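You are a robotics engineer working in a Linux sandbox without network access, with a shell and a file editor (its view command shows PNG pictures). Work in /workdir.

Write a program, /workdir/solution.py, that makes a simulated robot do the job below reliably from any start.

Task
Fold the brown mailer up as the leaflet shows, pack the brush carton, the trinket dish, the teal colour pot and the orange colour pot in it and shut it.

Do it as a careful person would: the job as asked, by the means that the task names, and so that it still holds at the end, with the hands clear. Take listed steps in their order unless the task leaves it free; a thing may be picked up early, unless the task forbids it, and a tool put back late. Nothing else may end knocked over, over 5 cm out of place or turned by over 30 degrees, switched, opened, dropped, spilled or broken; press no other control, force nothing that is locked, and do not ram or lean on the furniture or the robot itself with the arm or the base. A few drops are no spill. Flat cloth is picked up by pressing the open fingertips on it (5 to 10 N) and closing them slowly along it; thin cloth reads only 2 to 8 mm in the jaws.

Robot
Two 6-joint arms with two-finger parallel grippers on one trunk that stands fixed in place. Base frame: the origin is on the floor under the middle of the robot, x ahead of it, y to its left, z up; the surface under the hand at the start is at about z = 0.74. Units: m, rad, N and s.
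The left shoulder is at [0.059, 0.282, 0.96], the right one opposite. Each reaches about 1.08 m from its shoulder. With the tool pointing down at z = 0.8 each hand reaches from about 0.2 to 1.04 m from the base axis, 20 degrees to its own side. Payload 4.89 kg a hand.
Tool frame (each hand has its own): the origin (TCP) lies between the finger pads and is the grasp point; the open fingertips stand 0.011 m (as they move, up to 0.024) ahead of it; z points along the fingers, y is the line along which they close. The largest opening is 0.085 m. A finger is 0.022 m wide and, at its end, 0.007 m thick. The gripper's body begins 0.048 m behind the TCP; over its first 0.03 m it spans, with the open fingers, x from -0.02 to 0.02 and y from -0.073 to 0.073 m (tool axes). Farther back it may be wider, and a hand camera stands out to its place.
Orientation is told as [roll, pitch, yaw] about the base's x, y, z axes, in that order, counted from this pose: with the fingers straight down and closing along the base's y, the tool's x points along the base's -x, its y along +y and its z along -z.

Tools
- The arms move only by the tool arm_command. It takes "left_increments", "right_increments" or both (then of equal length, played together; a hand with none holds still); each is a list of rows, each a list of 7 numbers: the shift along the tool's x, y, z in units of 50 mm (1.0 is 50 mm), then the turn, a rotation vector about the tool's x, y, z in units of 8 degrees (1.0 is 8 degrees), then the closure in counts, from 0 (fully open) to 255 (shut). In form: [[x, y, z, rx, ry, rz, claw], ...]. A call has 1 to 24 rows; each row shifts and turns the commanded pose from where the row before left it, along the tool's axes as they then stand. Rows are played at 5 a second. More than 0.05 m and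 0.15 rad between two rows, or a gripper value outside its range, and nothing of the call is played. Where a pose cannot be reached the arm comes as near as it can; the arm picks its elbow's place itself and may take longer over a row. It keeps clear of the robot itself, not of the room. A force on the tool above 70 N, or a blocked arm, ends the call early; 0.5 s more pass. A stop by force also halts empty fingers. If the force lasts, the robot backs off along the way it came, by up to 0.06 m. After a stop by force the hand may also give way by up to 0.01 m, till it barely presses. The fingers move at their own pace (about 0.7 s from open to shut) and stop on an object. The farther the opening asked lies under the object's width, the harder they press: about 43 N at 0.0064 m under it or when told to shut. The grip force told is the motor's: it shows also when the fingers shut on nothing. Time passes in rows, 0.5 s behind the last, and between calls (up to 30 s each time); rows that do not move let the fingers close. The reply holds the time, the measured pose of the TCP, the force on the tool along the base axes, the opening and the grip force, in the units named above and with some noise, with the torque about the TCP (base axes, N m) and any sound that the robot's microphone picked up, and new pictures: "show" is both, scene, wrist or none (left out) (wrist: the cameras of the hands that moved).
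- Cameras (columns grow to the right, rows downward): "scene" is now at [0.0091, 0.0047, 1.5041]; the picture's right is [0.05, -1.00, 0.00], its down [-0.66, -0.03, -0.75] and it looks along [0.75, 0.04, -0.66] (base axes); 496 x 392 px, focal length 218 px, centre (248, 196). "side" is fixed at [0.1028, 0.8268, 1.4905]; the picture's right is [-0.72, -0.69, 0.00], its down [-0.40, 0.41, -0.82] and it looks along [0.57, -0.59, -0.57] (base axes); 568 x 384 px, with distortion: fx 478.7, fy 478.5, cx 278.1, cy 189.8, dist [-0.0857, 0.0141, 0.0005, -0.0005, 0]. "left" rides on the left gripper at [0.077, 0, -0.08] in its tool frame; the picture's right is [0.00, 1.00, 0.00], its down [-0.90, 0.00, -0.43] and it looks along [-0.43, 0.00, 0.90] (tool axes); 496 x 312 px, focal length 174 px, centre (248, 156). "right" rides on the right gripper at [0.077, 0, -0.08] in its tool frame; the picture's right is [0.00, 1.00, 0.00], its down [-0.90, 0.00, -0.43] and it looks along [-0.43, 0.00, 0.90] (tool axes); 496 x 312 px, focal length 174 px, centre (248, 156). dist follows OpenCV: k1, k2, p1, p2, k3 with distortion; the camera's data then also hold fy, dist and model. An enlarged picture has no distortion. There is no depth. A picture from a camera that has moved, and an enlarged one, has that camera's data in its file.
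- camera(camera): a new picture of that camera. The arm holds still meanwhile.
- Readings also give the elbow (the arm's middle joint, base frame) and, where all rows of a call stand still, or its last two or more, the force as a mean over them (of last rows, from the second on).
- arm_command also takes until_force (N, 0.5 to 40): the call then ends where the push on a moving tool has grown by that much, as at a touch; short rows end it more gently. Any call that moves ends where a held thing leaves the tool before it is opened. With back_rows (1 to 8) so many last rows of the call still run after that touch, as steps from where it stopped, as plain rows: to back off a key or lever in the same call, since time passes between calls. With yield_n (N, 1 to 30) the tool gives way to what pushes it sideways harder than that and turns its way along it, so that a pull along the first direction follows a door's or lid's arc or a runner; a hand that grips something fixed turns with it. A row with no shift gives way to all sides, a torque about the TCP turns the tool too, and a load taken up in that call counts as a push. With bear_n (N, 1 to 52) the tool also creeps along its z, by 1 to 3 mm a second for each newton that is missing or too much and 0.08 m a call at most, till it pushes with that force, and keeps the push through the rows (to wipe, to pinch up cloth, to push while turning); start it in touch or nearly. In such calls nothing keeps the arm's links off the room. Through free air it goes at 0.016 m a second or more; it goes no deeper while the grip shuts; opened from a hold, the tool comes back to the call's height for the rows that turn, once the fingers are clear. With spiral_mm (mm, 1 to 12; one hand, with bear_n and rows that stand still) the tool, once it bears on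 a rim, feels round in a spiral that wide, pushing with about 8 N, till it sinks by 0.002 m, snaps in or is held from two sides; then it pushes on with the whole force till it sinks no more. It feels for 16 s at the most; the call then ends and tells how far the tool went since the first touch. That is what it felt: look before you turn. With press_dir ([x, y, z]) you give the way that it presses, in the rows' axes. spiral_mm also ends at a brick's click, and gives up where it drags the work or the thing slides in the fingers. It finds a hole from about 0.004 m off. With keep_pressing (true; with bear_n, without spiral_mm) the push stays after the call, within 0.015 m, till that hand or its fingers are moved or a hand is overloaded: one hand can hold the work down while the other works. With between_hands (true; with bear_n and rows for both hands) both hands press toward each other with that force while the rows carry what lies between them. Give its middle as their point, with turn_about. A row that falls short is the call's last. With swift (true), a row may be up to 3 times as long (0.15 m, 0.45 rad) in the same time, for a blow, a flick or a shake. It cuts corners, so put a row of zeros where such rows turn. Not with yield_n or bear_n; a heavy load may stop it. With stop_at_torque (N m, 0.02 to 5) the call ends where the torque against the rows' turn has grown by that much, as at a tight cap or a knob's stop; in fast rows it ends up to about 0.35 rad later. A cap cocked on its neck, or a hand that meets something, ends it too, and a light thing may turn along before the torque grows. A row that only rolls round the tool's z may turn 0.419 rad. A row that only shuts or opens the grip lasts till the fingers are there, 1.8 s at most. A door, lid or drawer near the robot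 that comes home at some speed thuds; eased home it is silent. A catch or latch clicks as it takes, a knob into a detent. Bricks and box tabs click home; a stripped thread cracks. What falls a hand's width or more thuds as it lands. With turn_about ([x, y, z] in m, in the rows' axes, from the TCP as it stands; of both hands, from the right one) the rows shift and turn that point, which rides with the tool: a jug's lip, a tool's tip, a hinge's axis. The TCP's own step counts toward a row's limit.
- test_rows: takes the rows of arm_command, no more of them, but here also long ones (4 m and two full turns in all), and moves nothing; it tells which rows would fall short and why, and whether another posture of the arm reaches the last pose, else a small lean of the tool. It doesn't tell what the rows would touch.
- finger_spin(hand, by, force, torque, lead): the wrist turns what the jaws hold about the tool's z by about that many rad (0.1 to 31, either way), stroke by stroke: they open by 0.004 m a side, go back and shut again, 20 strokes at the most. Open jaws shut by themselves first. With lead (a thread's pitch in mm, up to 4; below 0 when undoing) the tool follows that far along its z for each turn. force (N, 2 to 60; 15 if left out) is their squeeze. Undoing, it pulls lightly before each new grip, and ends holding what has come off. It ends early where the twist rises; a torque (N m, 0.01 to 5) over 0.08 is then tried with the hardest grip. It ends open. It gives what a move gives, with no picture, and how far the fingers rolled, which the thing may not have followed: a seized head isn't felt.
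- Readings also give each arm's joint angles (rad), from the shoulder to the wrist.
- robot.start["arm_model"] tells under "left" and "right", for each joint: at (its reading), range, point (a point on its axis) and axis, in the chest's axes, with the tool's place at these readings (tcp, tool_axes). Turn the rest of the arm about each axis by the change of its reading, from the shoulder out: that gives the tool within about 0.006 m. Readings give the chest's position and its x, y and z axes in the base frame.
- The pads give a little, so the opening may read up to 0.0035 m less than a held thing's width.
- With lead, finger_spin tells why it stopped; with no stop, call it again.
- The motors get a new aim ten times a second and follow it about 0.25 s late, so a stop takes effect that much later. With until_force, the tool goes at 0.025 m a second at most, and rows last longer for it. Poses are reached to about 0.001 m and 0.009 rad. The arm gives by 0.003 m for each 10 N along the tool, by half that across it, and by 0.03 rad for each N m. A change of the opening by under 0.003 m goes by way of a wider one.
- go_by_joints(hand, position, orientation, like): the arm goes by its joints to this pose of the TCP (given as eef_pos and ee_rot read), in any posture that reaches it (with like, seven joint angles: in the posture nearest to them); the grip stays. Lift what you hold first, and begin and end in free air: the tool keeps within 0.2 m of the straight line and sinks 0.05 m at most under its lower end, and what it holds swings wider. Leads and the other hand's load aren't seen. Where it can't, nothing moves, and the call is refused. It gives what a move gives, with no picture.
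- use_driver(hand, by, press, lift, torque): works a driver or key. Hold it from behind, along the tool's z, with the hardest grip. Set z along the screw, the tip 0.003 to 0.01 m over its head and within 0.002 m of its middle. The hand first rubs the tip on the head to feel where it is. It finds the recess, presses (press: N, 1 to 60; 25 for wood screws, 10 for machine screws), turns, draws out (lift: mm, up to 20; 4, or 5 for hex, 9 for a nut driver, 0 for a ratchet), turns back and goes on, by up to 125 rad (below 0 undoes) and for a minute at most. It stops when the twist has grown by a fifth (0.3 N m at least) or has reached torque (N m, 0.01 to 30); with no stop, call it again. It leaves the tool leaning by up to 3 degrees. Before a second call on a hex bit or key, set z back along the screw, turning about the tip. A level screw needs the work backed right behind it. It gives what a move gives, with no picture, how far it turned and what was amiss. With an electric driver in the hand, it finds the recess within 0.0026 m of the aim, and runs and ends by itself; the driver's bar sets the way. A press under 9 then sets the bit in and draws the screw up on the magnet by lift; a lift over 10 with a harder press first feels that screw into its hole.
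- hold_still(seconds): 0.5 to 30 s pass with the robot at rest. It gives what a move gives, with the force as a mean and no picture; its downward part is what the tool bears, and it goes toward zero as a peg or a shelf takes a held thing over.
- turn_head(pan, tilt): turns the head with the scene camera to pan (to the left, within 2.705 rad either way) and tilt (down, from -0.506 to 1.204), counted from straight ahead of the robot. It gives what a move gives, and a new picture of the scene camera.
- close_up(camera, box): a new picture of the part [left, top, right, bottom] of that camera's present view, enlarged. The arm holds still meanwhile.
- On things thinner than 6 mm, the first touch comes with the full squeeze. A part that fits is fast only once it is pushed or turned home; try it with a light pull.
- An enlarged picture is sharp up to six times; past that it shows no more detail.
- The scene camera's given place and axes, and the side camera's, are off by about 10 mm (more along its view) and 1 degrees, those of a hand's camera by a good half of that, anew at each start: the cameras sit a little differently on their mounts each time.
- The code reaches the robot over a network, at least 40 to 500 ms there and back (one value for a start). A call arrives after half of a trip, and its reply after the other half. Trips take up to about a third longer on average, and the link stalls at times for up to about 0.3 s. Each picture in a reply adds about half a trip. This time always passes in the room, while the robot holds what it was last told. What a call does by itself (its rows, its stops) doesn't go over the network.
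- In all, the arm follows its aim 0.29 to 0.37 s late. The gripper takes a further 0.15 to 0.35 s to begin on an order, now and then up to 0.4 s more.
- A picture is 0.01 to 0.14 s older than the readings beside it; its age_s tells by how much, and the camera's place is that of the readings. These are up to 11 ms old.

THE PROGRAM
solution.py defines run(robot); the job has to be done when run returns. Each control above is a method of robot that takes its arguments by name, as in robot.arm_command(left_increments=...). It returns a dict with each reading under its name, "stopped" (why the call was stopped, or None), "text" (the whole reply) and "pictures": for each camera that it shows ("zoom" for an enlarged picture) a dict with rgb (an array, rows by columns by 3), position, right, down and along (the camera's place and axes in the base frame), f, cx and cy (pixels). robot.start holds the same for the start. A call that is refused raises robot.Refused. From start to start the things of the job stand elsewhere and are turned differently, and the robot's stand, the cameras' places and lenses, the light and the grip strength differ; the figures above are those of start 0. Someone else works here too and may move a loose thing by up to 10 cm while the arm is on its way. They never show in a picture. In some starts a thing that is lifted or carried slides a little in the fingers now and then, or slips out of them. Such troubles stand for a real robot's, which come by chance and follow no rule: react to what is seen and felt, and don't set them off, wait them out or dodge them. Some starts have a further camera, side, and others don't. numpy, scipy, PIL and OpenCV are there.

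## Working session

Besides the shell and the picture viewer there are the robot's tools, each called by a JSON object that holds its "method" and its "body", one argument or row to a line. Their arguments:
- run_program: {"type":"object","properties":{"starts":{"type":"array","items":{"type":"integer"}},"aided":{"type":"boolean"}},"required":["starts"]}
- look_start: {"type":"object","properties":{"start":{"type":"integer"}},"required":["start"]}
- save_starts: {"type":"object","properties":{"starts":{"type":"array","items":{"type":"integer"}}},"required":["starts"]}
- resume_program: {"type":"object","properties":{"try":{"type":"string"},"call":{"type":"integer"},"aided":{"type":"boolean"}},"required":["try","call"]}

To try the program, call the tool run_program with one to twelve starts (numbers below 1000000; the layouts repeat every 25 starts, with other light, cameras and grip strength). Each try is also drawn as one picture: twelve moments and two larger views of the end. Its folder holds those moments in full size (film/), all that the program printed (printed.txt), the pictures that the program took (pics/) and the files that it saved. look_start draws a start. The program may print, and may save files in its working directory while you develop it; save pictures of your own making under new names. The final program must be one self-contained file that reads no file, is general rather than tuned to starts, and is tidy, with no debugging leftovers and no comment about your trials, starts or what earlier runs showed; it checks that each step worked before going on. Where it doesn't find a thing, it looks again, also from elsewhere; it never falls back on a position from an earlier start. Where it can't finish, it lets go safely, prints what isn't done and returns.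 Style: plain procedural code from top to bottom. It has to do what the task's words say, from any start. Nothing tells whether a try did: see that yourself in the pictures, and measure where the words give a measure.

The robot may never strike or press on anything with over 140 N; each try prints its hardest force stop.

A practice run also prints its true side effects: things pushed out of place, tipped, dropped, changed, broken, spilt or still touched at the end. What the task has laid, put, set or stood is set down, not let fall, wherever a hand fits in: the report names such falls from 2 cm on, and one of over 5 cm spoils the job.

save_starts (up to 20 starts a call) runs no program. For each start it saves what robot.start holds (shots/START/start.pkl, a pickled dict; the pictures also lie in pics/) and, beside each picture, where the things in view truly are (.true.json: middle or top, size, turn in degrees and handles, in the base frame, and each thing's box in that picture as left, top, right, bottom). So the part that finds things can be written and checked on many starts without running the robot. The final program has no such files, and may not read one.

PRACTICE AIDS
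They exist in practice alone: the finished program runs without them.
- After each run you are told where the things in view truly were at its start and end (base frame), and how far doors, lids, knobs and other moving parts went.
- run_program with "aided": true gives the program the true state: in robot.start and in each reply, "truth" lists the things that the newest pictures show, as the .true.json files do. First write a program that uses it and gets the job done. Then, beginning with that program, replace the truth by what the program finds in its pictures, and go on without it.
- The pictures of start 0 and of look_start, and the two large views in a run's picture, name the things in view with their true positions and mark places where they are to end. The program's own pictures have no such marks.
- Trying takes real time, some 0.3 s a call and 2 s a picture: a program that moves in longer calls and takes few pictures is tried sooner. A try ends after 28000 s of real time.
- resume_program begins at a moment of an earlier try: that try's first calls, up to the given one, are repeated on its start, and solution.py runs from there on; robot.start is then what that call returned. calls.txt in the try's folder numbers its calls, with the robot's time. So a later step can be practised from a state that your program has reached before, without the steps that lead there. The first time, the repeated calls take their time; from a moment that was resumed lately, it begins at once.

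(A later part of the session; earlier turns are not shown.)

```bash
cd /workdir; cat dev/p5.py; cat dev/build.sh; cat dev/debug.py
```

```text
# ---------------------------------------------------------------- packing

# Each item is gripped this high over its underside, the wrist pitched toward the hand's camera. In the box it is tilted
# about its lower edge, so that the hand's knuckles stay clear of the nearest wall.
PACKING = {
    "teal pot": {"hand": "right", "grip": 10, "pitch": 15, "spot": (52, 21), "camera": -90, "tilt": 18, "toward": 180},
    "orange pot": {"hand": "right", "grip": 10, "pitch": 15, "spot": (52, -21), "camera": -90, "tilt": 18, "toward": 180},
    "brush carton": {"hand": "left", "grip": 8, "pitch": 0, "spot": (21, 34), "camera": 0, "tilt": 24, "toward": -90},
    "trinket dish": {"hand": "left", "grip": 7, "pitch": 10, "spot": (18, -13), "camera": -90, "tilt": 0, "toward": 0}}


def pose_in_box(name):
    plan, half = PACKING[name], ITEMS[name]["size"][1] / 2
    hand, (u, v) = plan["hand"], plan["spot"]
    camera, toward = box_bearing(hand, plan["camera"]), box_bearing(hand, plan["toward"])
    tilt = turn(level(toward + 90), plan["tilt"])
    underside = box_point(SIDE[hand] * u, v, 3) + half * (level(toward) - tilt @ level(toward))
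    return grip_pose(name, underside, tilt @ hand_axes(camera, plan["pitch"], camera), tilt @ Z)


def put_in(name):
    hand, (u, v) = PACKING[name]["hand"], PACKING[name]["spot"]
    grip = pick(name, True)
    camera = box_bearing(hand, PACKING[name]["camera"])
    carry(hand, grip_pose(name, box_point(SIDE[hand] * 235, 0, 35), hand_axes(camera, PACKING[name]["pitch"], camera)))
    observe()
    down = pose_in_box(name)
    above = box_point(SIDE[hand] * u / 2, min(v, 0) - 10, 108), down[1], grip[2]
    move(hand, (box_point(SIDE[hand] * 175, -15, 108), down[1], grip[2]), above, opened(raised(down, 50), grip[2]), step=25)
    put_down(name, down)
    move(hand, opened(above, aim(hand)[2]), step=20)


def look_inside(hand, names):
    """The places of those of the named items that are in the box. One that shows from neither side may be lying askew."""
    places, views, middle = {}, [], state["box"][:2]
    for u, v in ((70, -28), (110, -65)):
        if len(places) < len(names):
            move(hand, at(hand, u, v, 130, 180, 20, 0))
            wait()
            views.append(look(hand))
        for name in names:
            place = None if name in places else spot_item(name, views[-1:], middle - (65, 130), middle + (65, 130))
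            if place is not None and is_in_box(place) and all(distance(place, other) > 12 for other in places.values()):
                places[name] = place
    rest(hand)
    strays = [place for place in stray_patches(views[0], places) if abs(in_box_frame(place)[0]) < 68]
    for name in names:
        if name not in places and strays:
            strays.sort(key=lambda place: off_its_spot(name, place))
            places[name] = strays.pop(0)
    return places


def pin_side_wall(hand):
    """Pins the box by the top of a side wall, beside the lid's way."""
    approach(lambda: {hand: [under_side(hand, 150, 100, 20)]})
    move(hand, under_side(hand, 88, 66, 20), step=15)
    move(hand, under_side(hand, 88, 58, 20), under_side(hand, 87, 51, 20), step=2)
    bear_down(hand, 25)
    expect(15 < force(hand)[2] and tip_height(hand) > 46, "the box is not held down")


def slide_to_spot(name, place):
    """Drags an item in the box under a fingertip; a long one is squared up against the back wall."""
    def on_top(u, v, z):
        lean = np.array([-u / 6, -(v + 20) / 2.8])
        pose = at(hand, u, v, z, -90, np.linalg.norm(lean), bearing(lean))
        return raised(pose, tip_extent(pose[1], Z))

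    hand, (length, width, _) = PACKING[name]["hand"], ITEMS[name]["size"]
    start, goal = in_box_frame(place) * (SIDE[hand], 1), np.add(PACKING[name]["spot"], (0, 8 * (length > width)))
    pin_side_wall(OTHER[hand])
    move(hand, at(hand, 150, -25, 150, -90), on_top(*start, 130), on_top(*start, 70))
    z = 62
    for u, v in np.linspace(start, goal, 2 + int(distance(start, goal) / 6)):
        move(hand, on_top(u, v, z), step=6)
        while force(hand)[2] < 4 and z > 2:
            z -= 2
            move(hand, on_top(u, v, z))
    move(hand, on_top(*goal, z + 10), on_top(*goal, 130), at(hand, 150, -25, 150, -90))
    move(OTHER[hand], backed(aim(OTHER[hand]), 60))
    rest(*HANDS)


def draw_in(name, place):
    """Takes a long item that leans on a side wall between the fingers, draws it in and lays it flat."""
    def astride(u, z, lean, opening):
        return at(hand, u, v, z, camera, np.hypot(lean, 10), bearing((lean, -10)), opening)

    hand, width = PACKING[name]["hand"], ITEMS[name]["size"][1]
    u, v = in_box_frame(place) * (SIDE[hand], 1)
    camera = -SIDE[hand] * wrap(place[2] - box_bearing(hand, 0), 180)
    pin_side_wall(OTHER[hand])
    above = astride(u - 20, 140, -20, width + 22)
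    move(hand, lane(hand, above), above)
    move(hand, astride(u, 26, -20, width + 22), step=15)
    set_jaws(hand, width - 8)
    expect(abs(jaws(hand) - width) < 4.5, f"the fingers have missed the {name}")
    move(hand, astride(24, 29, -20, width - 8), astride(24, 9, 15, width - 8), step=8, twist=5)
    set_jaws(hand, width + 15)
    move(hand, raised(aim(hand), 130))
    move(OTHER[hand], backed(aim(OTHER[hand]), 60))
    rest(*HANDS)


def off_its_spot(name, place):
    """How far an item in the box, or an end of a long one, lies from where it belongs."""
    length, width, _ = ITEMS[name]["size"]
    offset = in_box_frame(place) * (SIDE[PACKING[name]["hand"]], 1) - PACKING[name]["spot"]
    return max(np.linalg.norm(offset), (length - width) * abs(unit(place[2] - state["box"][2])[0]) * 0.7)


def is_stowed(name):
    """Looks for an item in the box. If it has fallen in, it and any that it has shifted are slid to their spots."""
    names = [other for other in PACKING if other == name or other not in state["items"]]
    for tolerance in range(11, 21, 2):
        places = look_inside(PACKING[name]["hand"], names)
        astray = [other for other in names if other in places and off_its_spot(other, places[other]) > tolerance]
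        if name not in places or not astray:
            return name in places
        stray, place = astray[-1], places[astray[-1]]
        if stray == "brush carton" and max(abs(in_box_frame(point)[0]) for point in footprint(stray, place)) > 102:
            draw_in(stray, place)
        else:
            slide_to_spot(stray, place)
        observe()
    raise Trouble("the things in the box do not lie in order")


def lies_free(name):
    """Whether an item lies neither in the box nor close beside it."""
    return all((abs(in_box_frame(point)) > (105, 75)).any() for point in footprint(name, state["items"][name]))


def pack(name):
    """Puts an item in the box. If it slips and comes to lean on the outside, the box is drawn away from it."""
    hand = PACKING[name]["hand"]
    for _ in range(4):
        missing = survey(state["items"])
        observe()
        if name not in missing and lies_free(name):
            if choose_grip(name, state["items"][name], True) is None:
                clear_away(name)
                continue
            put_in(name)
        if is_stowed(name):
            slide_box(hand)
            del state["items"][name]
            return
        if is_home():
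            slide_box(OTHER[hand], 55)
    raise Trouble(f"the {name} is not in the box")


# ---------------------------------------------------------------- shutting

def behind_wing(hand, angle, gap=0):
    return behind_flap(hand, (82.2, 62), 1, 36, 88, angle, 50, np.interp(angle, [0, 45, 90, 175], [25, 3, -10, -35]), gap)


def fold_wing(hand):
    """Turns a wing flat against the upright lid, so that it springs back to a little past square and will pass inside the wall."""
    hold_front_wall(OTHER[hand])
    start, finish = behind_wing(hand, 0, 10), behind_wing(hand, 70, 8)
    move(hand, at(hand, 210, 40, 150, -90, 40, 10), backed(start, 40), start)
    move(hand, *[behind_wing(hand, angle) for angle in np.linspace(0, 178, 22)])
    wait(3)
    move(hand, *[behind_wing(hand, angle) for angle in np.linspace(178, 80, 7)], finish, backed(finish, 60))
    release_front_wall(OTHER[hand])
    rest(*HANDS)
    observe({f"{hand} wing": 95, "lid": state["folds"]["lid"]})
    expect(state["folds"][f"{hand} wing"] > 75, f"the {hand} wing has not turned in")


def lid_edge(lid):
    """(v, z) of the crease between the lid and its tuck flap."""
    return swung((59.8, 55.3), 109.4, 90 + lid)


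def on_tuck_flap(lid, tuck, opening=0, radius=22):
    return opened(at("right", 35, *swung(lid_edge(lid), radius, 90 + lid + tuck), 0, lid + tuck, -90), opening)


def pulling_lid(lid, down, lean, opening, gap=0):
    """The far right fingertip on the back of the lid, so far down from its edge."""
    far = swung(lid_edge(lid), down, lid - 90) + unit(lid) * (1 + gap)
    return at("right", 0, *swung(far, -opening / 2, lean), 0, lean, -90, opening)


def astride_lid(lid, tuck, down_flap, down_lid):
    """One right fingertip outside the tuck flap and the other on the lid, each so far from the crease between them."""
    span = down_lid * unit(lid - 90) + unit(lid) - down_flap * unit(90 + lid + tuck) - unit(lid + tuck)
    return pulling_lid(lid, down_lid, bearing(span), np.linalg.norm(span))


def fold_tuck_flap():
    get_set("lid")
    hold_front_wall("left")
    above = at("right", 170, 20, 260, 0, 10, 0)
    move("right", above, at("right", 35, 50, 270, opening=40), on_tuck_flap(-4, 4, 40, 85), on_tuck_flap(-4, 4, 40))
    set_jaws("right", 0)
    expect(1 < jaws("right") < 6, "the fingers have missed the tuck flap")
    move("right", *[on_tuck_flap(np.interp(angle, [0, 105], [-4, -14]), angle) for angle in np.linspace(5, 105, 15)])
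    wait(1)
    move("right", *[on_tuck_flap(np.interp(angle, [55, 105], [-4, -14]), angle) for angle in np.linspace(98, 57, 7)])
    set_jaws("right", 40)
    move("right", on_tuck_flap(-4, 57, 40, 80), above)
    release_front_wall("left")
    rest(*HANDS)
    observe({"tuck flap": 55, "lid": 0})
    expect(state["folds"]["tuck flap"] > 35, "the tuck flap has not turned in")


def shut_lid():
    """One finger pulls the lid down; half way the other takes the tuck flap and keeps it turned in till it is behind the front wall."""
    rest(*HANDS)
    observe({"lid": state["folds"]["lid"]})
    pin_side_wall("left")
    lid = state["folds"]["lid"]
    start = pulling_lid(lid, 20, np.interp(lid, [10, 40], [0, -20]), 75, 12)
    above = raised(start, TABLE_Z + 240 - start[0][2]), at("right", 170, 0, 230, -45, opening=75)
    move("right", *above[::-1], raised(start, 50))
    move("right", start, step=15)
    move("right", *[pulling_lid(angle, 20, np.interp(angle, [10, 40], [0, -20]), 72) for angle in np.linspace(min(lid, 40), 48, 7)], step=10)
    move("right", pulling_lid(48, 20, -20, 50), step=4)
    for stage in ((50, 78, 32, 28), (53, 96, 31, 40), (60, 100, 29, 39), (66, 100, 27, 38), (71, 98, 24, 36), (76, 96, 19, 34), (80, 94, 13, 32)):
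        move("right", astride_lid(*stage), step=8)
    set_jaws("right", 70)
    move("right", opened(at("right", 0, -50, 200), 70), above[1])
    move("left", backed(aim("left"), 60))
    rest(*HANDS)
    state["folds"]["tuck flap"] = 92
    observe({"back wall": 90, "lid": 74})
    expect(state["folds"]["lid"] > 66, "the tuck flap has not gone in")


def press_lid():
    approach(lambda: {"right": [at("right", 0, -35, 125, -45)]})
    move("right", at("right", 0, -35, 95, -45), at("right", 0, -35, 56, -45), step=5)
    wait(3)
    move("right", at("right", 0, -35, 125, -45), step=10)
    rest("right")
    observe({"lid": 90})
    expect(state["folds"]["back wall"] + state["folds"]["lid"] > 172, "the lid does not stay shut")


# ---------------------------------------------------------------- the job

def begin(robot):
    state.update(robot=robot, clicks=0, carried=None, slipped={}, seats={}, folds={}, items={}, box=np.array([800.0, 0, 0]), edge=0)
    state["mounts"] = {camera: np.zeros(6) for camera in ("scene",) + HANDS}
    state["head view"] = as_view(robot.start["pictures"]["scene"], "scene")
    note(robot.start)
    state["aim"] = {hand: measured(hand) for hand in HANDS}
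    state["readings"] = dict.fromkeys(HANDS, 1)
    chest = np.array(robot.start["chest position"])
    state["shoulders"] = {hand: (chest + robot.start["arm_model"][hand]["point"][0]) * 1000 for hand in HANDS}


def put_back():
    """Takes an item that is still held back to where it was picked up."""
    if state["carried"]:
        (name, grip), state["carried"] = state["carried"], None
        hand = PACKING[name]["hand"]
        if jaws(hand) > grip[2] + 3:
            high = raised(aim(hand), max(0, TABLE_Z + 110 - aim(hand)[0][2]))
            move(hand, high, lane(hand, high), lane(hand, raised(grip, 60)), raised(grip, 60), step=25)
            put_down(name, grip)
        else:
            state["slipped"][name] = aim(hand)[0]


def withdraw(hand):
    """Opens a hand that holds something, backs it out along its fingers and takes it up and to its own side."""
    if jaws(hand) > aim(hand)[2] + 1:
        set_jaws(hand, min(jaws(hand) + 22, OPEN))
    if aim(hand)[0][2] < TABLE_Z + 160:
        tries(move, hand, backed(aim(hand), 60))
        position, axes, opening = raised(aim(hand), max(0, TABLE_Z + 190 - aim(hand)[0][2]))
        tries(move, hand, (position + Y * SIDE[hand] * 50, axes, opening))
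    move(hand, opened(aside(hand), aim(hand)[2]))


def let_go():
    """Brings the hands clear after a mishap."""
    tries(wait)
    tries(put_back)
    for hand in sorted(HANDS, key=lambda hand: -aim(hand)[0][2]):
        any(tries(withdraw, hand) for _ in range(3))


def tries(action, *arguments):
    """Gives whether an action has worked, and says why if not."""
    try:
        action(*arguments)
        return True
    except (Trouble, state["robot"].Refused) as trouble:
        print(f"{action.__name__}: {trouble}")
        return False


def attempt(step, *arguments):
    """Does one step of the job, again if need be. Gives whether it has worked."""
    for _ in range(4):
        if tries(step, *arguments):
            return True
        let_go()
    return False


JOB = [(calibrate,), (take_stock,), (make_room,), (bring_home,), (raise_front_wall,), (fold_back_wall,),
       (fold_ears, "right"), (fold_ears, "left"), (fold_side, "left"), (fold_side, "right"), *[(pack, name) for name in PACKING],
       (fold_wing, "left"), (fold_wing, "right"), (fold_tuck_flap,), (shut_lid,), (press_lid,), (step_aside,)]


def run(robot):
    begin(robot)
    for done, task in enumerate(JOB):
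        if not attempt(*task):
            print("Not done:", "; ".join(" ".join([step.__name__, *arguments]).replace("_", " ") for step, *arguments in JOB[done:]))
            return
    print("The mailer is folded, packed and shut.")
#!/bin/bash
# usage: build.sh [STOP] [RESUME_DIR STEP]
cd /workdir; cat dev/p[0-9]*.py dev/debug.py > solution.py; echo "STOP=${1:-99}" >> solution.py
if [ -n "$2" ]; then echo "RESUME=('$2',$3)" >> solution.py; grep "^$3 " runs/$2/log.txt; else echo "RESUME=None" >> solution.py; fi


# ================= DEV ONLY
import pickle,sys,traceback,os
MAXFAIL=3
np.set_printoptions(precision=1,suppress=True,linewidth=200)
def SIDEBOX():
    import json; p=json.load(open(f"/workdir/runs/{RESUME[0]}/pics/000_side.json"))
    l=(box_point(0,10,80)/1000-np.array(p["position"]))@np.stack([p["right"],p["down"],p["along"]],axis=1); c=np.array([p["cx"],p["cy"]])+p["f"]*l[:2]/l[2]
    return [max(0,c[0]-75),max(0,c[1]-70),c[0]+75,c[1]+60]
LIDWATCH=(); TRACE=(); SPLIT=(); WATCH=(); WATCH_AT=(130,0,30)
DBG={"calls":0,"truth":[],"t":0,"n":0}
def log(*a):
    with open("log.txt","a") as f: print(*a,file=f)
class Proxy:
    def __init__(s,r): s.r=r; s.start=r.start; s.Refused=r.Refused
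    def __getattr__(s,n):
        def f(**k):
            DBG["calls"]+=1; r=getattr(s.r,n)(**k)
            if r.get("truth") and n=="close_up": DBG["truth"]=r["truth"]
            if r.get("truth") and n=="camera": DBG["hand truth"]=r["truth"]
            for t in r.get("truth") or []:
                if t["name"] in("colour pot","brush carton","trinket dish") and "centre" in t:
                    c=np.array(t["centre"])*1000; K=DBG.setdefault("known",{}).setdefault(t["name"],[])
                    if all(np.linalg.norm(c-q)>8 for q in K):
                        if len(K)>=1+(t["name"]=="colour pot") and not state["carried"] and abs(in_box_frame(c)).max()>90: log(f"   MM #{DBG['calls']} {t['name']} now at",c,{k:v for k,v in t.items() if k not in("name","centre","size","box")})
                        K.append(c)
            DBG["t"]=r.get("time_s",DBG["t"])
            odd=[l[:150] for l in r["text"].split("\n") if n=="arm_command" and any(w in l for w in ("reach","clear","short","heard","block"))]
            if (odd or r.get("stopped")) and not (r.get("stopped") and "held thing" in r["stopped"] and not state["carried"] and "heard" not in r["text"] and "squeeze_side" in [x.name for x in traceback.extract_stack()]):
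                fr=[x for x in traceback.extract_stack() if x.name not in("f","move","move_both","set_jaws","<genexpr>")][-1]
                log(f"   !! #{DBG['calls']} {fr.name}:{fr.lineno}",(r.get("stopped") or "")[:110],*odd)
            return r
        return f
def short(n): return "".join(w[0] for w in n.split()) if n!="lid" else n
def true_box():
    T={t["name"]:t for t in DBG["truth"]}
    if "brown mailer" not in T: return None,{}
    m=T["brown mailer"]; A=[(0,0)]; B=[m["centre"][:2]]
    for k,p in {"front wall":(0,-56),"back wall":(0,56),"left outer wall":(-90.8,0),"right outer wall":(90.8,0)}.items():
        if "brown mailer "+k in T: A.append(p); B.append(T["brown mailer "+k]["pivot"][:2])
    A=np.array(A)@[1,1j]; B=np.array(B)@[1000,1000j]; z=((B-B.mean())*np.conj(A-A.mean())).sum()+4000*np.exp(1j*np.radians(m["yaw"])); z/=abs(z); c=B.mean()-z*A.mean()
    return np.array([c.real,c.imag,np.degrees(np.angle(z))+90]),{k[13:].replace("lid wing","wing"):t["now"] for k,t in T.items() if k.startswith("brown mailer ") and "now" in t}
_fit=fit_mailer
def fit_mailer(*a,**k): DBG["share"]=_fit(*a,**k); return DBG["share"]
_views=mailer_views
def mailer_views():
    V=_views(); DBG["views"]=V; return V
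_observe=observe
def observe(expected=None):
    import copy; before=copy.deepcopy({k:state[k] for k in("box","folds","mounts","edge")})
    try: return _observe(expected)
    finally:
        b,a=true_box(); DBG["n"]+=1; fr=[x for x in traceback.extract_stack() if x.name not in("observe",)][-1]
        s=f"  o{DBG['n']} #{DBG['calls']} {fr.name[:12]} s{DBG['share']:.2f} {state['box']}"
        if b is not None: s+=f" e{wrap(state['box']-b)}"
        s+="".join(f" {short(n)}={state['folds'][n]:.0f}"+(f"/{a[n]:.0f}" if n in a else "") for n in expected or {})
        s+="".join(f" ({short(n)} {v:.0f})" for n,v in a.items() if n not in(expected or {}) and abs(v-state['folds'].get(n,0))>4)
        log(s); pickle.dump((before,expected,[{**v,"rgb":np.uint8(np.clip(v["rgb"]*160,0,255))} for v in DBG["views"]],b,a),open(f"obs{DBG['n']:02d}.pkl","wb"))
_mb=move_both
def move_both(ways,step=40,twist=8.4):
    fr=[x for x in traceback.extract_stack() if x.name not in("move","move_both","set_jaws")][-1]
    if fr.name in SPLIT and len(list(ways.values())[0])>1:
        for p in list(ways.values())[0]: move_both({list(ways)[0]:[p]},step,twist)
        return
    _mb(ways,step,twist)
    if fr.name in WATCH:
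        h=list(ways)[0]; c=box_point(SIDE[h]*WATCH_AT[0],*WATCH_AT[1:]); look_closely(c-(60,70,35),c+(60,70,35)); b,a=true_box()
        d=measured(h)[0]-aim(h)[0]; log(f"    {fr.name[:7]}:{fr.lineno} #{DBG['calls']} d{d} f{force(h)} w{jaws(h):.1f}/h{tip_height(h):.1f}",*[f"{short(n)}={v:.0f}" for n,v in a.items() if n[0]==h[0] and n!="lid" or n in("back wall","front wall","lid","tuck flap")])
    if fr.name in LIDWATCH:
        c=box_point(0,10,70); look_closely(c-(90,130,70),c+(90,130,120)); b,a=true_box()
        try: state["robot"].close_up(camera="side",box=[int(n) for n in SIDEBOX()])
        except Exception: pass
        log(f"    {fr.name[:7]}:{fr.lineno} #{DBG['calls']} {''.join(h[0] for h in ways)} box{wrap(b-state['box']) if b is not None else ''} R d{measured('right')[0]-aim('right')[0]} f{force('right')} w{jaws('right'):.1f}/{aim('right')[2]:.0f} L f{force('left')}",*[f"{short(n)}={v:.0f}" for n,v in a.items() if n in("back wall","front wall","lid","tuck flap","left wing","right wing")])
    if fr.name in TRACE and min(aim(h)[0][2] for h in ways)<772: log(f"    {fr.name[:8]}:{fr.lineno}",*[f"{h[0]} d{measured(h)[0]-aim(h)[0]} f{force(h)} l{np.hypot(*lean_and_yaw(aim(h)[1])[:2]):.0f}" for h in ways])
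_inside=look_inside
def truth_in():
    T=[(t["name"],np.array(t["centre"])*1000,t) for t in DBG.get("hand truth",[]) if "centre" in t and t["name"] in("colour pot","brush carton","trinket dish")]
    return " ".join(f"{short(n)}{np.append(in_box_frame(p),p[2]-740).round().astype(int)}"+(f"t{t.get('tilt')}" if t.get("tilt") else "")+(f"y{wrap(t['yaw']-state['box'][2]-90,180):.0f}" if n[0]=="b" else "") for n,p,t in T if abs(in_box_frame(p)).max()<260)
def look_inside(hand,names):
    P=_inside(hand,names); log("  in",*[f"{short(n)}{in_box_frame(p).round().astype(int)}" for n,p in P.items()],"|",truth_in()); return P
_stray=stray_patches
def stray_patches(view,places):
    P=_stray(view,places)
    if P: log("   SS stray",[in_box_frame(p).round() for p in P])
    return P
_slide=slide_to_spot
def slide_to_spot(name,place):
    log("   SS slide",name,f"#{DBG['calls']}"); _slide(name,place)
_draw=draw_in
def draw_in(name,place):
    log("   SS draw in",name,f"#{DBG['calls']}"); _draw(name,place)
DROP={}
_mb2=move_both
def move_both(ways,step=40,twist=8.4):
    st=[x.name for x in traceback.extract_stack() if x.name not in("move","move_both","set_jaws")]
    if st[-1]=="put_in" and state["carried"] and DROP.get(state["carried"][0]) and len(list(ways.values())[0])==3:
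        name=state["carried"][0]; u=DROP[name].pop(0); h=PACKING[name]["hand"]; S=in_steps(ways,step,twist)[h]
        S=in_steps({h:list(ways.values())[0][:2]},5,twist)[h]; k=min(range(len(S)),key=lambda k:abs(SIDE[h]*in_box_frame(S[k][0]+S[k][1][:,2]*20)[0]-u))
        _mb2({h:S[:k+1][::-4][::-1]},26,9); c,state["carried"]=state["carried"],None; set_jaws(h,ITEMS[name]["size"][1]+6); wait(); state["carried"]=c
        set_jaws(h,ITEMS[name]["size"][1]-8); look_closely((state["edge"],-350,740),(900,350,800)); DBG["hand truth"]=DBG["truth"]; log("   DD dropped",name,u,"|",truth_in()); raise Trouble("dropped")
    _mb2(ways,step,twist)
_check=check_aim
def check_aim(hand):
    fr=[x for x in traceback.extract_stack() if x.name not in("move","move_both","set_jaws","check_aim")][-1]
    d=(hand[0],state["readings"][hand],*(measured(hand)[0]-aim(hand)[0]).round(1),*np.degrees(Rotation.from_matrix(measured(hand)[1]@aim(hand)[1].T).as_rotvec()).round(2),round(np.linalg.norm(force(hand)),1),fr.name,fr.lineno); _check(hand)
    with open("aim.txt","a") as f: print(DBG["calls"],*d,file=f)
_park=park
def park(name):
    log("   PP park",name,state["items"][name]); _park(name)
_pick=pick
def pick(name,fp):
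    g=_pick(name,fp); log("   pick",name,state["items"][name],f"cam {bearing(g[1][:,0]):.0f} z{g[0][2]-740:.0f} w{jaws(PACKING[name]['hand']):.1f}"); return g
DU={}
def shifted(f):
    def g(hand):
        b=state["box"]; state["box"]=np.append(box_point(SIDE[hand]*DU.get(hand,0),0)[:2],b[2]); f(hand); state["box"]=b
    return g
press_ridge=shifted(press_ridge); stand_side=shifted(stand_side); lift_side=shifted(lift_side); close_side=shifted(close_side); squeeze_side=shifted(squeeze_side)
_expect=expect
def expect(c,m):
    if not c: log(f"   XX #{DBG['calls']}",m,[round(jaws(h),1) for h in HANDS],force("left"),force("right"))
    _expect(c,m)
def logged(step,k):
    def f(*a):
        log(f"{k} {step.__name__}{a or ''} #{DBG['calls']} t{DBG['t']:.0f}")
        pickle.dump(({k:v for k,v in state.items() if k!="robot"},DBG["calls"],DBG["n"]),open(f"state{k:02d}.pkl" if not os.path.exists(f"state{k:02d}.pkl") else f"state{k:02d}r.pkl","wb"))
        if k>=STOP: raise SystemExit
        try: return step(*a)
        except Trouble as t:
            log("   TT",t); DBG["fails"]=DBG.get("fails",0)+1
            if DBG["fails"]>MAXFAIL: print("TROUBLE",t); raise SystemExit
            raise
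    f.__name__=step.__name__; return f
_run=run; _begin=begin
def run(robot):
    global begin,JOB
    JOB=[(logged(s[0],k),*s[1:]) for k,s in enumerate(JOB)]
    if RESUME:
        def begin(r):
            s,DBG["calls"],DBG["n"]=pickle.load(open(f"/workdir/runs/{RESUME[0]}/state{RESUME[1]:02d}.pkl","rb")); state.update(s,robot=r); state["slipped"]={}
            if state["aim"] is None: note(r.start); state["aim"]={h:opened(measured(h),0) for h in HANDS}; state["readings"]=dict.fromkeys(HANDS,1)
        JOB=JOB[RESUME[1]:]
    try: _run(Proxy(robot))
    except SystemExit: pass
    except Trouble as t: print("TROUBLE",t)
    log("end",DBG["t"])
```

```bash
cd /workdir; cat dev/p4.py
```

```text
# ---------------------------------------------------------------- folding the tray

def pin(hand, u, v, camera, lean, toward, depth=10):
    """Pins the mailer to the table with shut fingertips."""
    move(hand, at(hand, u, v, 18, camera, lean, toward))
    move(hand, at(hand, u, v, 1 - depth, camera, lean, toward), step=6)
    expect(8 < force(hand)[2] < 60, "the mailer is not held down")


def bear_down(hand, newtons):
    for _ in range(5):
        missing = newtons - force(hand)[2]
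        if missing > 2:
            move(hand, raised(aim(hand), -min(0.4 * missing, 5)), step=2)


def tip_height(hand):
    position, axes, opening = measured(hand)
    return position[2] + axes[2, 2] * tip_length(opening) - TABLE_Z


def approach(way):
    """Takes the hands along poses that depend on the mailer's place, and follows if it has moved meanwhile."""
    move_both(way())
    for _ in range(3):
        if observe() < 5:
            return
        move_both({hand: poses[-1:] for hand, poses in way().items()})
    raise Trouble("the mailer does not lie still")


def pin_base(hand):
    approach(lambda: {hand: [at(hand, 25, -2, 130, -45, 15, -20)]})
    pin(hand, 25, -2, -45, 15, -20)


def unpin(hand):
    move(hand, raised(aim(hand), 135))
    rest(hand)


def is_near(name, angle, tolerance):
    return abs(state["folds"][name] - angle) <= tolerance


def hold_front_wall(hand, shift=0):
    """Takes hold of the standing front wall and slides the box home, or so far to the hand's side of that."""
    def astride(height):
        return backed(opened(at(hand, 46, -58.5, 36, 0, 25, -9), 24), height)

    approach(lambda: {hand: [astride(110)]})
    move(hand, astride(30), astride(0), step=25)
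    set_jaws(hand, 0)
    expect(1 < jaws(hand) < 6, "the fingers have missed the front wall")
    if shift or not is_home(7, 12, 3):
        state["box"] = state["home"] + Y * SIDE[hand] * shift
        move(hand, opened(astride(0), 0), step=10, twist=3)


def release_front_wall(hand):
    set_jaws(hand, 24)
    move(hand, backed(aim(hand), 50), opened(at(hand, 150, -70, 125, 0, 25, -9), 24))


def slide_box(hand, shift=0):
    if shift or not is_home(7, 12, 3):
        hold_front_wall(hand, shift)
        release_front_wall(hand)


def get_set(*panels):
    """Before a fold: the items out of the way, the box at home, the hands beside it and the panels' angles known."""
    make_room()
    slide_box("left")
    rest(*HANDS)
    observe({name: state["folds"].get(name, 0) for name in panels})


def behind_front_wall(angle, u, radius=42, lean=0):
    return at("right", u, *swung((-56, 0), radius, 180 - angle), -90, lean, -90, offset=(-11, 0, 0))


def raise_front_wall():
    """The front wall lies over the table's edge: a slanted finger lifts it and folds it well past upright, as it springs back."""
    make_room()
    bring_home()
    approach(lambda: {"left": [at("left", 15, 25, 110, 0, 25, 20)], "right": [at("right", 30, -150, 110, -90, 20, -90)]})
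    expect(is_home(12, 25, 7), "the blank has been moved")
    pin("left", 15, 25, 0, 25, 20)
    move("right", behind_front_wall(20, 30, 85, 35), behind_front_wall(-12, 30, 68, 35))
    move("right", *[behind_front_wall(angle, np.interp(angle, [40, 110], [30, 50]), np.interp(angle, [-12, 15, 50], [52, 48, 42]),
                                      np.interp(angle, [30, 80], [35, 0])) for angle in np.linspace(-12, 150, 24)], step=8)
    wait(3)
    move("right", *[behind_front_wall(angle, 50) for angle in range(140, 70, -15)], at("right", 50, -100, 110, -90))
    move("left", raised(aim("left"), 110))
    rest(*HANDS)
    observe({"front wall": 84, "left front ear": -10, "right front ear": -10})
    expect(is_near("front wall", 88, 22), "the front wall does not stand")


def lifting_base(angle, opening=0):
    """The right hand holding the front wall while the base swings up about the back crease."""
    lean = angle * 0.44
    v, z = swung((56, 0), 114, 180 - angle) + 12 * unit(90 - lean)
    return at("right", 50, v, z, 0, lean, 90, opening)


def behind_lid(angle):
    """The right fingertips under the lid, sliding in toward the back wall as both swing up."""
    stages = [20, 90, 105, 120, 135, 145, 160]
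    radius = np.interp(angle, stages, [172, 170, 160, 120, 72, 46, 42])
    lean = np.interp(angle, stages, [65, 60, 50, 35, 20, 10, 5])
    u = np.interp(angle, stages, [65, 65, 62, 55, 45, 35, 30])
    out = unit(angle - 90)
    v, z = swung((56, 0), radius, angle) + out * (1 + 11 * abs(out[0]) + 7 * abs(out[1]) * np.sin(np.radians(lean)))
    return at("right", u, v, z, -90, lean, 0)


def crease_back_wall():
    """Nothing gets under the flat lid, so the back wall is pinned and the base swung up instead: the lid then lifts off the table."""
    approach(lambda: {"right": [at("right", 50, -57, 100, opening=35)]})
    move("right", at("right", 50, -57, 13, opening=35), step=20)
    set_jaws("right", 0)
    expect(1 < jaws("right") < 6, "the fingers have missed the front wall")
    state["box"] = state["home"]
    move("right", lifting_base(0), step=10)
    approach(lambda: {"left": [at("left", 60, 82, 100, 0, 25, 0)]})
    pin("left", 60, 82, 0, 25, 0, depth=7)
    move("right", *[lifting_base(angle) for angle in range(7, 64, 7)])
    wait(1)
    move("right", *[lifting_base(angle) for angle in range(56, 27, -7)])
    move("left", raised(aim("left"), 30), at("left", 150, 60, 90, 0, 25, 0))
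    move_both({"right": [lifting_base(angle) for angle in (21, 14, 7, 0)], "left": [at("left", 130, -5, 60, 0, 35, 0)]})
    pin("left", 130, -5, 0, 35, 0, depth=7)
    set_jaws("right", 28)
    move("right", at("right", 50, -58, 100, opening=28))
    rest("right")
    observe({"back wall": 22})
    expect(state["folds"]["back wall"] > 21, "the lid has not lifted far enough off the table")


def fold_back_wall():
    """Swings the lid and the back wall far over the base, then does the front wall again, so that both stay upright."""
    get_set("back wall")
    if state["folds"]["back wall"] < 21:
        crease_back_wall()
    else:
        move("left", at("left", 130, -5, 100, 0, 35, 0))
        pin("left", 130, -5, 0, 35, 0, depth=7)
    move("right", at("right", 200, 60, 130, -90, 10, 0), at("right", 160, 225, 90, -90, 50, 0), at("right", 110, 225, 42, -90, 65, 0))
    move("right", at("right", 65, 222, 42, -90, 65, 0), step=20)
    move("right", *[behind_lid(angle) for angle in [*range(20, 91, 7), *np.arange(96, 160, 4.5)]])
    wait(8)
    move("right", *[behind_lid(angle) for angle in range(150, 69, -10)], at("right", 200, 150, 170, -90, 40, 0), ready("right"))
    move("right", at("right", 40, -110, 130, -90), at("right", 40, -100, 45, -90))
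    move("right", *[behind_front_wall(angle, 40) for angle in np.linspace(70, 159, 13)])
    wait(8)
    move("right", *[behind_front_wall(angle, 40) for angle in range(150, 70, -15)], at("right", 40, -100, 110, -90))
    move("left", raised(aim("left"), 110))
    rest(*HANDS)
    observe({"back wall": 92, "lid": 0, "front wall": 93, **{f"{hand} {end} ear": -20 for hand in HANDS for end in ("front", "back")}})
    expect(is_near("back wall", 93, 10) and is_near("front wall", 93, 10), "the front and back walls do not stand upright")


def behind_flap(hand, hinge, end, radius, z, angle, lean, toward, gap=0):
    """Shut fingertips on the outer face of an upright flap that is turned in by an angle, at the front (-1) or back (1) end."""
    out = unit(end * (90 - angle))
    axes = at(hand, 0, 0, 0, -90, lean, toward)[1]
    u, v = swung(hinge, radius, -end * angle) + out * (1 + gap + tip_extent(axes, level(box_bearing(hand, bearing(out)))))
    return at(hand, u, v, z, -90, lean, toward)


def behind_ear(hand, end, angle, gap=0):
    toward = end * np.interp(angle, [-35, 0, 45, 90, 165], [55, 30, 10, -5, -25] if end < 0 else [38, 25, 3, -10, -25])
    lean = 40 if end < 0 else np.interp(angle, [-30, 0, 60, 110], [41, 48, 48, 40])
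    return behind_flap(hand, (88.3, end * 57), end, 33, 12, angle, lean, toward, gap)


def fold_ears(hand):
    """Turns the two ears of one side in, far enough for them to spring back to square."""
    ears = {f"{hand} back ear": 1, f"{hand} front ear": -1}
    get_set(*ears)
    pin_base(OTHER[hand])
    for end in (end for name, end in ears.items() if state["folds"][name] <= 55):
        start, finish = behind_ear(hand, end, -30, 10), behind_ear(hand, end, 75, 5)
        move(hand, raised(backed(start, 60), 40), backed(start, 60), start)
        move(hand, *[behind_ear(hand, end, angle) for angle in np.linspace(-30, 166, 21)])
        wait(1)
        move(hand, *[behind_ear(hand, end, angle) for angle in np.linspace(166, 85, 6)], finish, backed(finish, 60), raised(backed(finish, 60), 60))
    rest(hand)
    unpin(OTHER[hand])
    observe({"back wall": 85, "front wall": 85, **dict.fromkeys(ears, 90)})
    expect(all(state["folds"][name] > 55 for name in ears), f"the {hand} ears have not turned in")


def crease_side(hand):
    """Wedges the edge of the flat side flap off the table, so that a finger can get under it."""
    def at_edge(u, z):
        return at(hand, u, 0, z, offset=(-11, 0, 0))

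    for radius in (49.5, 48, 46.5):
        move(hand, at_edge(218, 100), at_edge(214, 20))
        move(hand, at_edge(213, 6), at_edge(212, -1), at_edge(147.5 + radius, -1), step=3)
        move(hand, *[at_edge(*swung((147.5, -1), radius, angle)) for angle in [1.5, 3, 4.5, *np.arange(6, 56, 2.5)]])
        move(hand, at_edge(190, 48), at_edge(222, 45))
        rest(hand)
        observe({f"{hand} inner wall": 20})
        if state["folds"][f"{hand} inner wall"] > 5:
            return
    raise Trouble(f"the {hand} side flap has not lifted")


def under_side(hand, u, z, lean):
    """The inner edge of the shut fingertips at a point, the wrist leaning outward."""
    return at(hand, u, -10, z, 0, lean, 0, offset=(-11, 0, 0))


def lift_side(hand):
    """Gets under the side flap and swings it up by its far edge, so that it stays well off the table."""
    move(hand, under_side(hand, 218, 100, 15), under_side(hand, 218, 40, 15))
    move(hand, under_side(hand, 214, 11, 22), under_side(hand, 197, 11, 22), step=10)
    way = [under_side(hand, *swung((90.8, 1), np.interp(angle, [10, 40], [103, 97]), angle), np.interp(angle, [10, 60], [25, 35]))
           for angle in range(10, 91, 8)]
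    move(hand, *way, *way[-3:3:-2])


def stand_side(hand):
    """Pushes the outer wall upright and slides up over its top, which tips the inner wall over the ears."""
    move(hand, under_side(hand, 185, 75, 35), under_side(hand, 170, 24, 35))
    move(hand, *[under_side(hand, *swung((91.8, 1), 46, angle), 35) for angle in range(30, 91, 10)], step=10)
    move(hand, *[under_side(hand, u, z, 35) for u, z in ((91.8, 59), (86, 68), (80, 69))], step=4)


def press_ridge(hand):
    """Folds the stiffer of the two creases along the top of the wall by rolling the fingertips over it under load."""
    def on_ridge(u, z, lean):
        return at(hand, u, -10, z, 0, lean, 0)

    move(hand, on_ridge(88, 62, 30), step=3)
    move(hand, on_ridge(88, 58, 28), on_ridge(87, 54, 23), on_ridge(86, 48, 20), step=2, twist=4)
    move(hand, on_ridge(86.5, 45, 10), on_ridge(88, 44, 0), step=2, twist=4)
    bear_down(hand, 30)
    if tip_height(hand) > 58:
        bear_down(hand, 52)
    wait(2)
    move(hand, on_ridge(88, 66, 10), on_ridge(120, 85, 20), on_ridge(170, 90, 20), step=15)


def astride_side(hand, u, z, lean, opening):
    """The outer fingertip's pad at a point, the jaws closing across the side wall."""
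    return at(hand, u, 0, z, -90, lean, 0, opening, (0, SIDE[hand] * opening / 2, 0))


def close_side(hand):
    """Takes the sprung double wall between the fingers and stands it up over the ears."""
    move(hand, astride_side(hand, 185, 70, 30, 38), astride_side(hand, 170, 42, 35, 38))
    move(hand, astride_side(hand, 92.5, 45, 35, 38), step=10)
    move(hand, *[astride_side(hand, 92.4, *stage) for stage in ((38, 25, 36), (28, 12, 32), (20, 0, 24))], step=4, twist=4)


def squeeze_side(hand):
    """Squeezes the double wall shut and drags its inner half down, so that the tabs find their slots."""
    for opening in (16, 10, 6, 2):
        move(hand, astride_side(hand, min(92.3, 88.5 + opening / 2), 16, 0, opening), step=3)
    thickness = jaws(hand)
    if state["clicks"] < 2:
        move(hand, astride_side(hand, 89.5, 9, 0, 2), step=2)
    move(hand, astride_side(hand, 105, 16, 0, 33))
    move(hand, astride_side(hand, 105, 25, 0, 70))
    move(hand, raised(aim(hand), 80))
    expect(4 < thickness < 12, f"the {hand} wall has not closed over the ears")


def lock_side(hand):
    """Presses on the double wall until its two tabs click into the base."""
    move(hand, at(hand, 88.5, -10, 105))
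    move(hand, at(hand, 88.5, -10, 62), step=15)
    move(hand, at(hand, 88.5, -10, 51), step=2)
    for newtons in (15, 25, 40):
        if state["clicks"] < 2:
            bear_down(hand, newtons)
    locked = state["clicks"] >= 2 or tip_height(hand) < 55.6
    move(hand, at(hand, 88.5, -10, 130))
    expect(locked, f"the tabs of the {hand} wall have not clicked in")


def fold_side(hand):
    get_set(f"{hand} outer wall")
    pin_base(OTHER[hand])
    if state["folds"][f"{hand} outer wall"] < 25:
        crease_side(hand)
        lift_side(hand)
    state["folds"].update({f"{hand} outer wall": 52, f"{hand} wall top": 40, f"{hand} inner wall": 50})
    stand_side(hand)
    press_ridge(hand)
    state["clicks"] = 0
    close_side(hand)
    squeeze_side(hand)
    lock_side(hand)
    rest(hand)
    unpin(OTHER[hand])
    state["folds"].update({f"{hand} {panel}": 90 for panel in ("wall top", "inner wall", "front ear", "back ear")})
    observe({f"{hand} outer wall": 90, "back wall": 90, "lid": state["folds"]["lid"]})
    expect(is_near(f"{hand} outer wall", 90, 8), f"the {hand} wall does not stay upright")
```

```bash
cd /workdir; ls runs/079_start119 | head -30; ls runs/079_start119/pics | tail -5; cat runs/079_start119/printed.txt; sed -n 485,560p runs/079_start119/calls.txt | cut -c1-200; cat dev/off.py
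```

```text
calls.txt
film
film.png
pics
printed.txt
solution.py
state17.pkl
685_zoom.png
686_left.json
686_left.png
687_right.json
687_right.png
shut_lid: the tuck flap has not gone in
shut_lid: the tuck flap has not gone in
shut_lid: the tuck flap has not gone in
The mailer is folded, packed and shut.
485 720.0 s arm_command
486 721.5 s arm_command
487 723.2 s arm_command
488 726.5 s arm_command
489 726.6 s close_up
490 726.8 s camera
491 726.9 s camera
492 728.2 s arm_command
493 728.4 s close_up
494 728.5 s camera
495 728.7 s camera
496 732.1 s arm_command
497 732.3 s close_up
498 732.4 s camera
499 732.6 s camera
500 734.5 s arm_command
501 737.0 s arm_command
502 738.3 s arm_command
503 739.2 s arm_command
504 742.9 s arm_command
505 744.4 s arm_command
506 747.3 s arm_command
507 748.8 s arm_command
508 750.7 s arm_command
509 752.5 s arm_command
510 754.1 s arm_command
511 755.2 s arm_command
512 757.8 s arm_command
513 759.6 s arm_command
514 761.2 s arm_command
515 763.2 s arm_command
516 764.4 s arm_command
517 765.9 s arm_command
518 768.7 s arm_command
519 769.8 s arm_command
520 774.0 s arm_command
521 774.1 s close_up
522 774.3 s camera
523 774.5 s camera
524 775.9 s hold_still
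525 778.0 s arm_command
526 780.3 s arm_command
527 782.4 s arm_command
528 782.5 s close_up
529 782.7 s camera
530 782.9 s camera
531 786.3 s arm_command
532 786.4 s close_up
533 786.6 s camera
534 786.7 s camera
535 788.6 s arm_command
536 790.9 s arm_command
537 792.2 s arm_command
538 796.2 s arm_command
539 797.7 s arm_command
540 799.8 s arm_command
541 801.3 s arm_command
542 803.3 s arm_command
543 805.1 s arm_command
544 806.8 s arm_command
545 808.5 s arm_command
546 810.1 s arm_command
547 811.6 s arm_command
548 813.1 s arm_command
549 815.7 s arm_command
550 818.7 s arm_command
551 819.8 s arm_command
552 822.9 s arm_command
553 823.0 s close_up
554 823.2 s camera
555 823.4 s camera
556 824.8 s hold_still
557 826.9 s arm_command
558 829.0 s arm_command
559 831.2 s arm_command
560 831.3 s close_up
import glob,json,cv2,numpy as np,os
exec(''.join(open(f).read() for f in sorted(glob.glob('/workdir/dev/p[0-9]*.py'))))
np.set_printoptions(precision=1,suppress=True,linewidth=200)
def load(f):
    j=json.load(open(f[:-4]+'.json')); j['rgb']=cv2.imread(f)[...,::-1]; n=os.path.basename(f)[4:-4]
    return as_view(j,'scene' if n=='zoom' else n)
def pics(run): return [f for f in sorted(glob.glob(f'/workdir/runs/{run}/pics/*.png')) if not os.path.basename(f).startswith('000')]
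def calib(run):
    state.update(folds={},items={},box=np.array([800.,0,0]),edge=0,mounts={c:np.zeros(6) for c in('scene',)+HANDS})
    F=pics(run); V=[load(f) for f in F[:3]]; state['edge']=table_edge(V); spot_mailer(V,range(-180,180,5)); fit_mailer(V,reaches=(20,12,6))
    V+=[load(f) for f in F[3:11]]; s=fit_mailer(V,reaches=(30,20,12,6,3,2),calibrate=('scene',)+HANDS); state['edge']=table_edge(V[:3]); return s
def obs(run,n,box,folds,exp):
    F=pics(run); k=[i for i,f in enumerate(F) if os.path.basename(f).startswith(f'{n:03d}')][0]
    state['box']=np.array(box,float); state['folds']={**folds,**exp}; V=[load(f) for f in F[k:k+3]]; L=list(exp)
    if L: fit_mailer(V,L,(12,6)); swing_panels(V,L)
    s=fit_mailer(V,L); print(run,n,f's{s:.2f}',state['box'],{k:round(state['folds'][k],1) for k in L}); return V
SHUT={'front wall':86,'back wall':88,'lid':90,'tuck flap':92,**{f'{h} {p}':90 for h in HANDS for p in('outer wall','wall top','inner wall','front ear','back ear')},'left wing':95,'right wing':95}
import pickle
def make_state(run,step,call):
    old=pickle.load(open('/workdir/runs/078_start116/state17.pkl','rb'))[0]
    state.update(clicks=0,carried=None,slipped={},seats={},shoulders=old['shoulders'],clutter=np.array([[2000.,0]]),home=np.array([state['edge']+62,state['box'][1],0]),aim=None)
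    b,f=state['box'],state['folds']; state['box'],state['folds']=np.array([800.,0,0]),{}
    state['head view']=load(f'/workdir/runs/{run}/pics/000_scene.png'); state['box'],state['folds']=b,f
    pickle.dump((dict(state),call,50),open(f'/workdir/runs/{run}/state{step:02d}.pkl','wb'))
```

```bash
cd /workdir; sh dev/build.sh 99 079_start119 17 2>/dev/null; echo "LIDWATCH=('shut_lid','pin_side_wall'); MAXFAIL=1" >> solution.py; tail -3 solution.py
```

```text
STOP=99
RESUME=('079_start119',17)
LIDWATCH=('shut_lid','pin_side_wall'); MAXFAIL=1
```

{"method": "resume_program", "body": {
  "try": "079_start119",
  "call": 491,
  "aided": true
}}

```text
start 119: the program ran to its end; ended at 799 s after 76 calls; force stops 0; side effects: none; picture: runs/080_start119/film.png
truly, at the start (base frame, m): brown mailer middle [0.732, -0.045, 0.741], turned -90.0 degrees; brush carton middle [0.922, 0.244, 0.749], turned -87.0 degrees; brown mailer inside top [0.736, -0.045, 0.742], turned -90.0 degrees; trinket dish middle [0.779, 0.26, 0.75], turned 127.0 degrees; colour pot middle [0.883, -0.267, 0.75], turned 8.0 degrees; colour pot middle [0.692, -0.326, 0.75], turned -62.0 degrees; brown mailer left front ear middle [0.65, 0.068, 0.741], turned to -0.0 degrees (shut 90.0, open 0.0); brown mailer right front ear middle [0.651, -0.158, 0.741], turned to -0.0 degrees (shut 90.0, open 0.0); brown mailer left inner wall middle [0.731, 0.131, 0.741], turned to 0.0 degrees (shut 90.0, open 0.0); brown mailer right inner wall middle [0.733, -0.221, 0.741], turned to 0.0 degrees (shut 90.0, open 0.0); brown mailer left wall top middle [0.731, 0.102, 0.741], turned to 0.0 degrees (shut 90.0, open 0.0); brown mailer right wall top middle [0.733, -0.192, 0.741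], turned to 0.0 degrees (shut 90.0, open 0.0); brown mailer right outer wall middle [0.733, -0.163, 0.741], turned to -0.0 degrees (shut 90.0, open 0.0); brown mailer left outer wall middle [0.732, 0.073, 0.741], turned to -0.0 degrees (shut 90.0, open 0.0); pouring collar middle [0.69, -0.45, 0.746], turned -90.0 degrees; brown mailer front wall middle [0.649, -0.045, 0.741], turned to 0.0 degrees (shut 90.0, open 0.0)
truly, at the end (base frame, m): brown mailer middle [0.666, 0.0, 0.741], turned -89.0 degrees; brush carton middle [0.699, 0.018, 0.751], turned -89.0 degrees; brown mailer inside top [0.67, 0.0, 0.742], turned -89.0 degrees; trinket dish middle [0.653, 0.018, 0.752], turned 127.0 degrees; colour pot middle [0.687, -0.048, 0.752], turned 7.0 degrees; colour pot middle [0.646, -0.05, 0.752], turned -63.0 degrees; letter d block middle [0.68, 0.505, 0.76], turned 94.0 degrees; pouring collar middle [0.69, -0.45, 0.746], turned -90.0 degrees; plaster cup model middle [0.685, -0.545, 0.766], turned -90.0 degrees; letter e block middle [0.68, 0.555, 0.76], turned -93.0 degrees; letter a block middle [0.74, 0.505, 0.76], turned -85.0 degrees; letter h block middle [0.68, 0.605, 0.76], turned -87.0 degrees; letter m block middle [0.74, 0.555, 0.76], turned -92.0 degrees; type tray middle [0.71, 0.605, 0.745], turned -90.0 degrees; foot ring middle [0.69, -0.63, 0.745], turned -90.0 degrees; letter a block middle [0.68, 0.655, 0.76], turned -94.0 degrees
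truly, parts that move: brown mailer left front ear turns from 90 (shut) to 0 (open) degrees: -0 at the start, -46.4 to 163.9 on the way, 89.5 at the end; brown mailer right front ear turns from 90 (shut) to 0 (open) degrees: -0 at the start, -46.4 to 164.3 on the way, 89.5 at the end; brown mailer left inner wall turns from 90 (shut) to 0 (open) degrees: 0 at the start, 0 to 104.7 on the way, 91.6 at the end; brown mailer right inner wall turns from 90 (shut) to 0 (open) degrees: 0 at the start, 0 to 105.8 on the way, 92 at the end; brown mailer left wall top turns from 90 (shut) to 0 (open) degrees: 0 at the start, 0 to 100.4 on the way, 87.6 at the end; brown mailer right wall top turns from 90 (shut) to 0 (open) degrees: 0 at the start, 0 to 100 on the way, 87.2 at the end; brown mailer right outer wall turns from 90 (shut) to 0 (open) degrees: -0 at the start, -0.1 to 90.7 on the way, 89.5 at the end; brown mailer left outer wall turns from 90 (shut) to 0 (open) degrees: -0 at the start, -0.2 to 91.7 on the way, 89.5 at the end
The mailer is folded, packed and shut.
```

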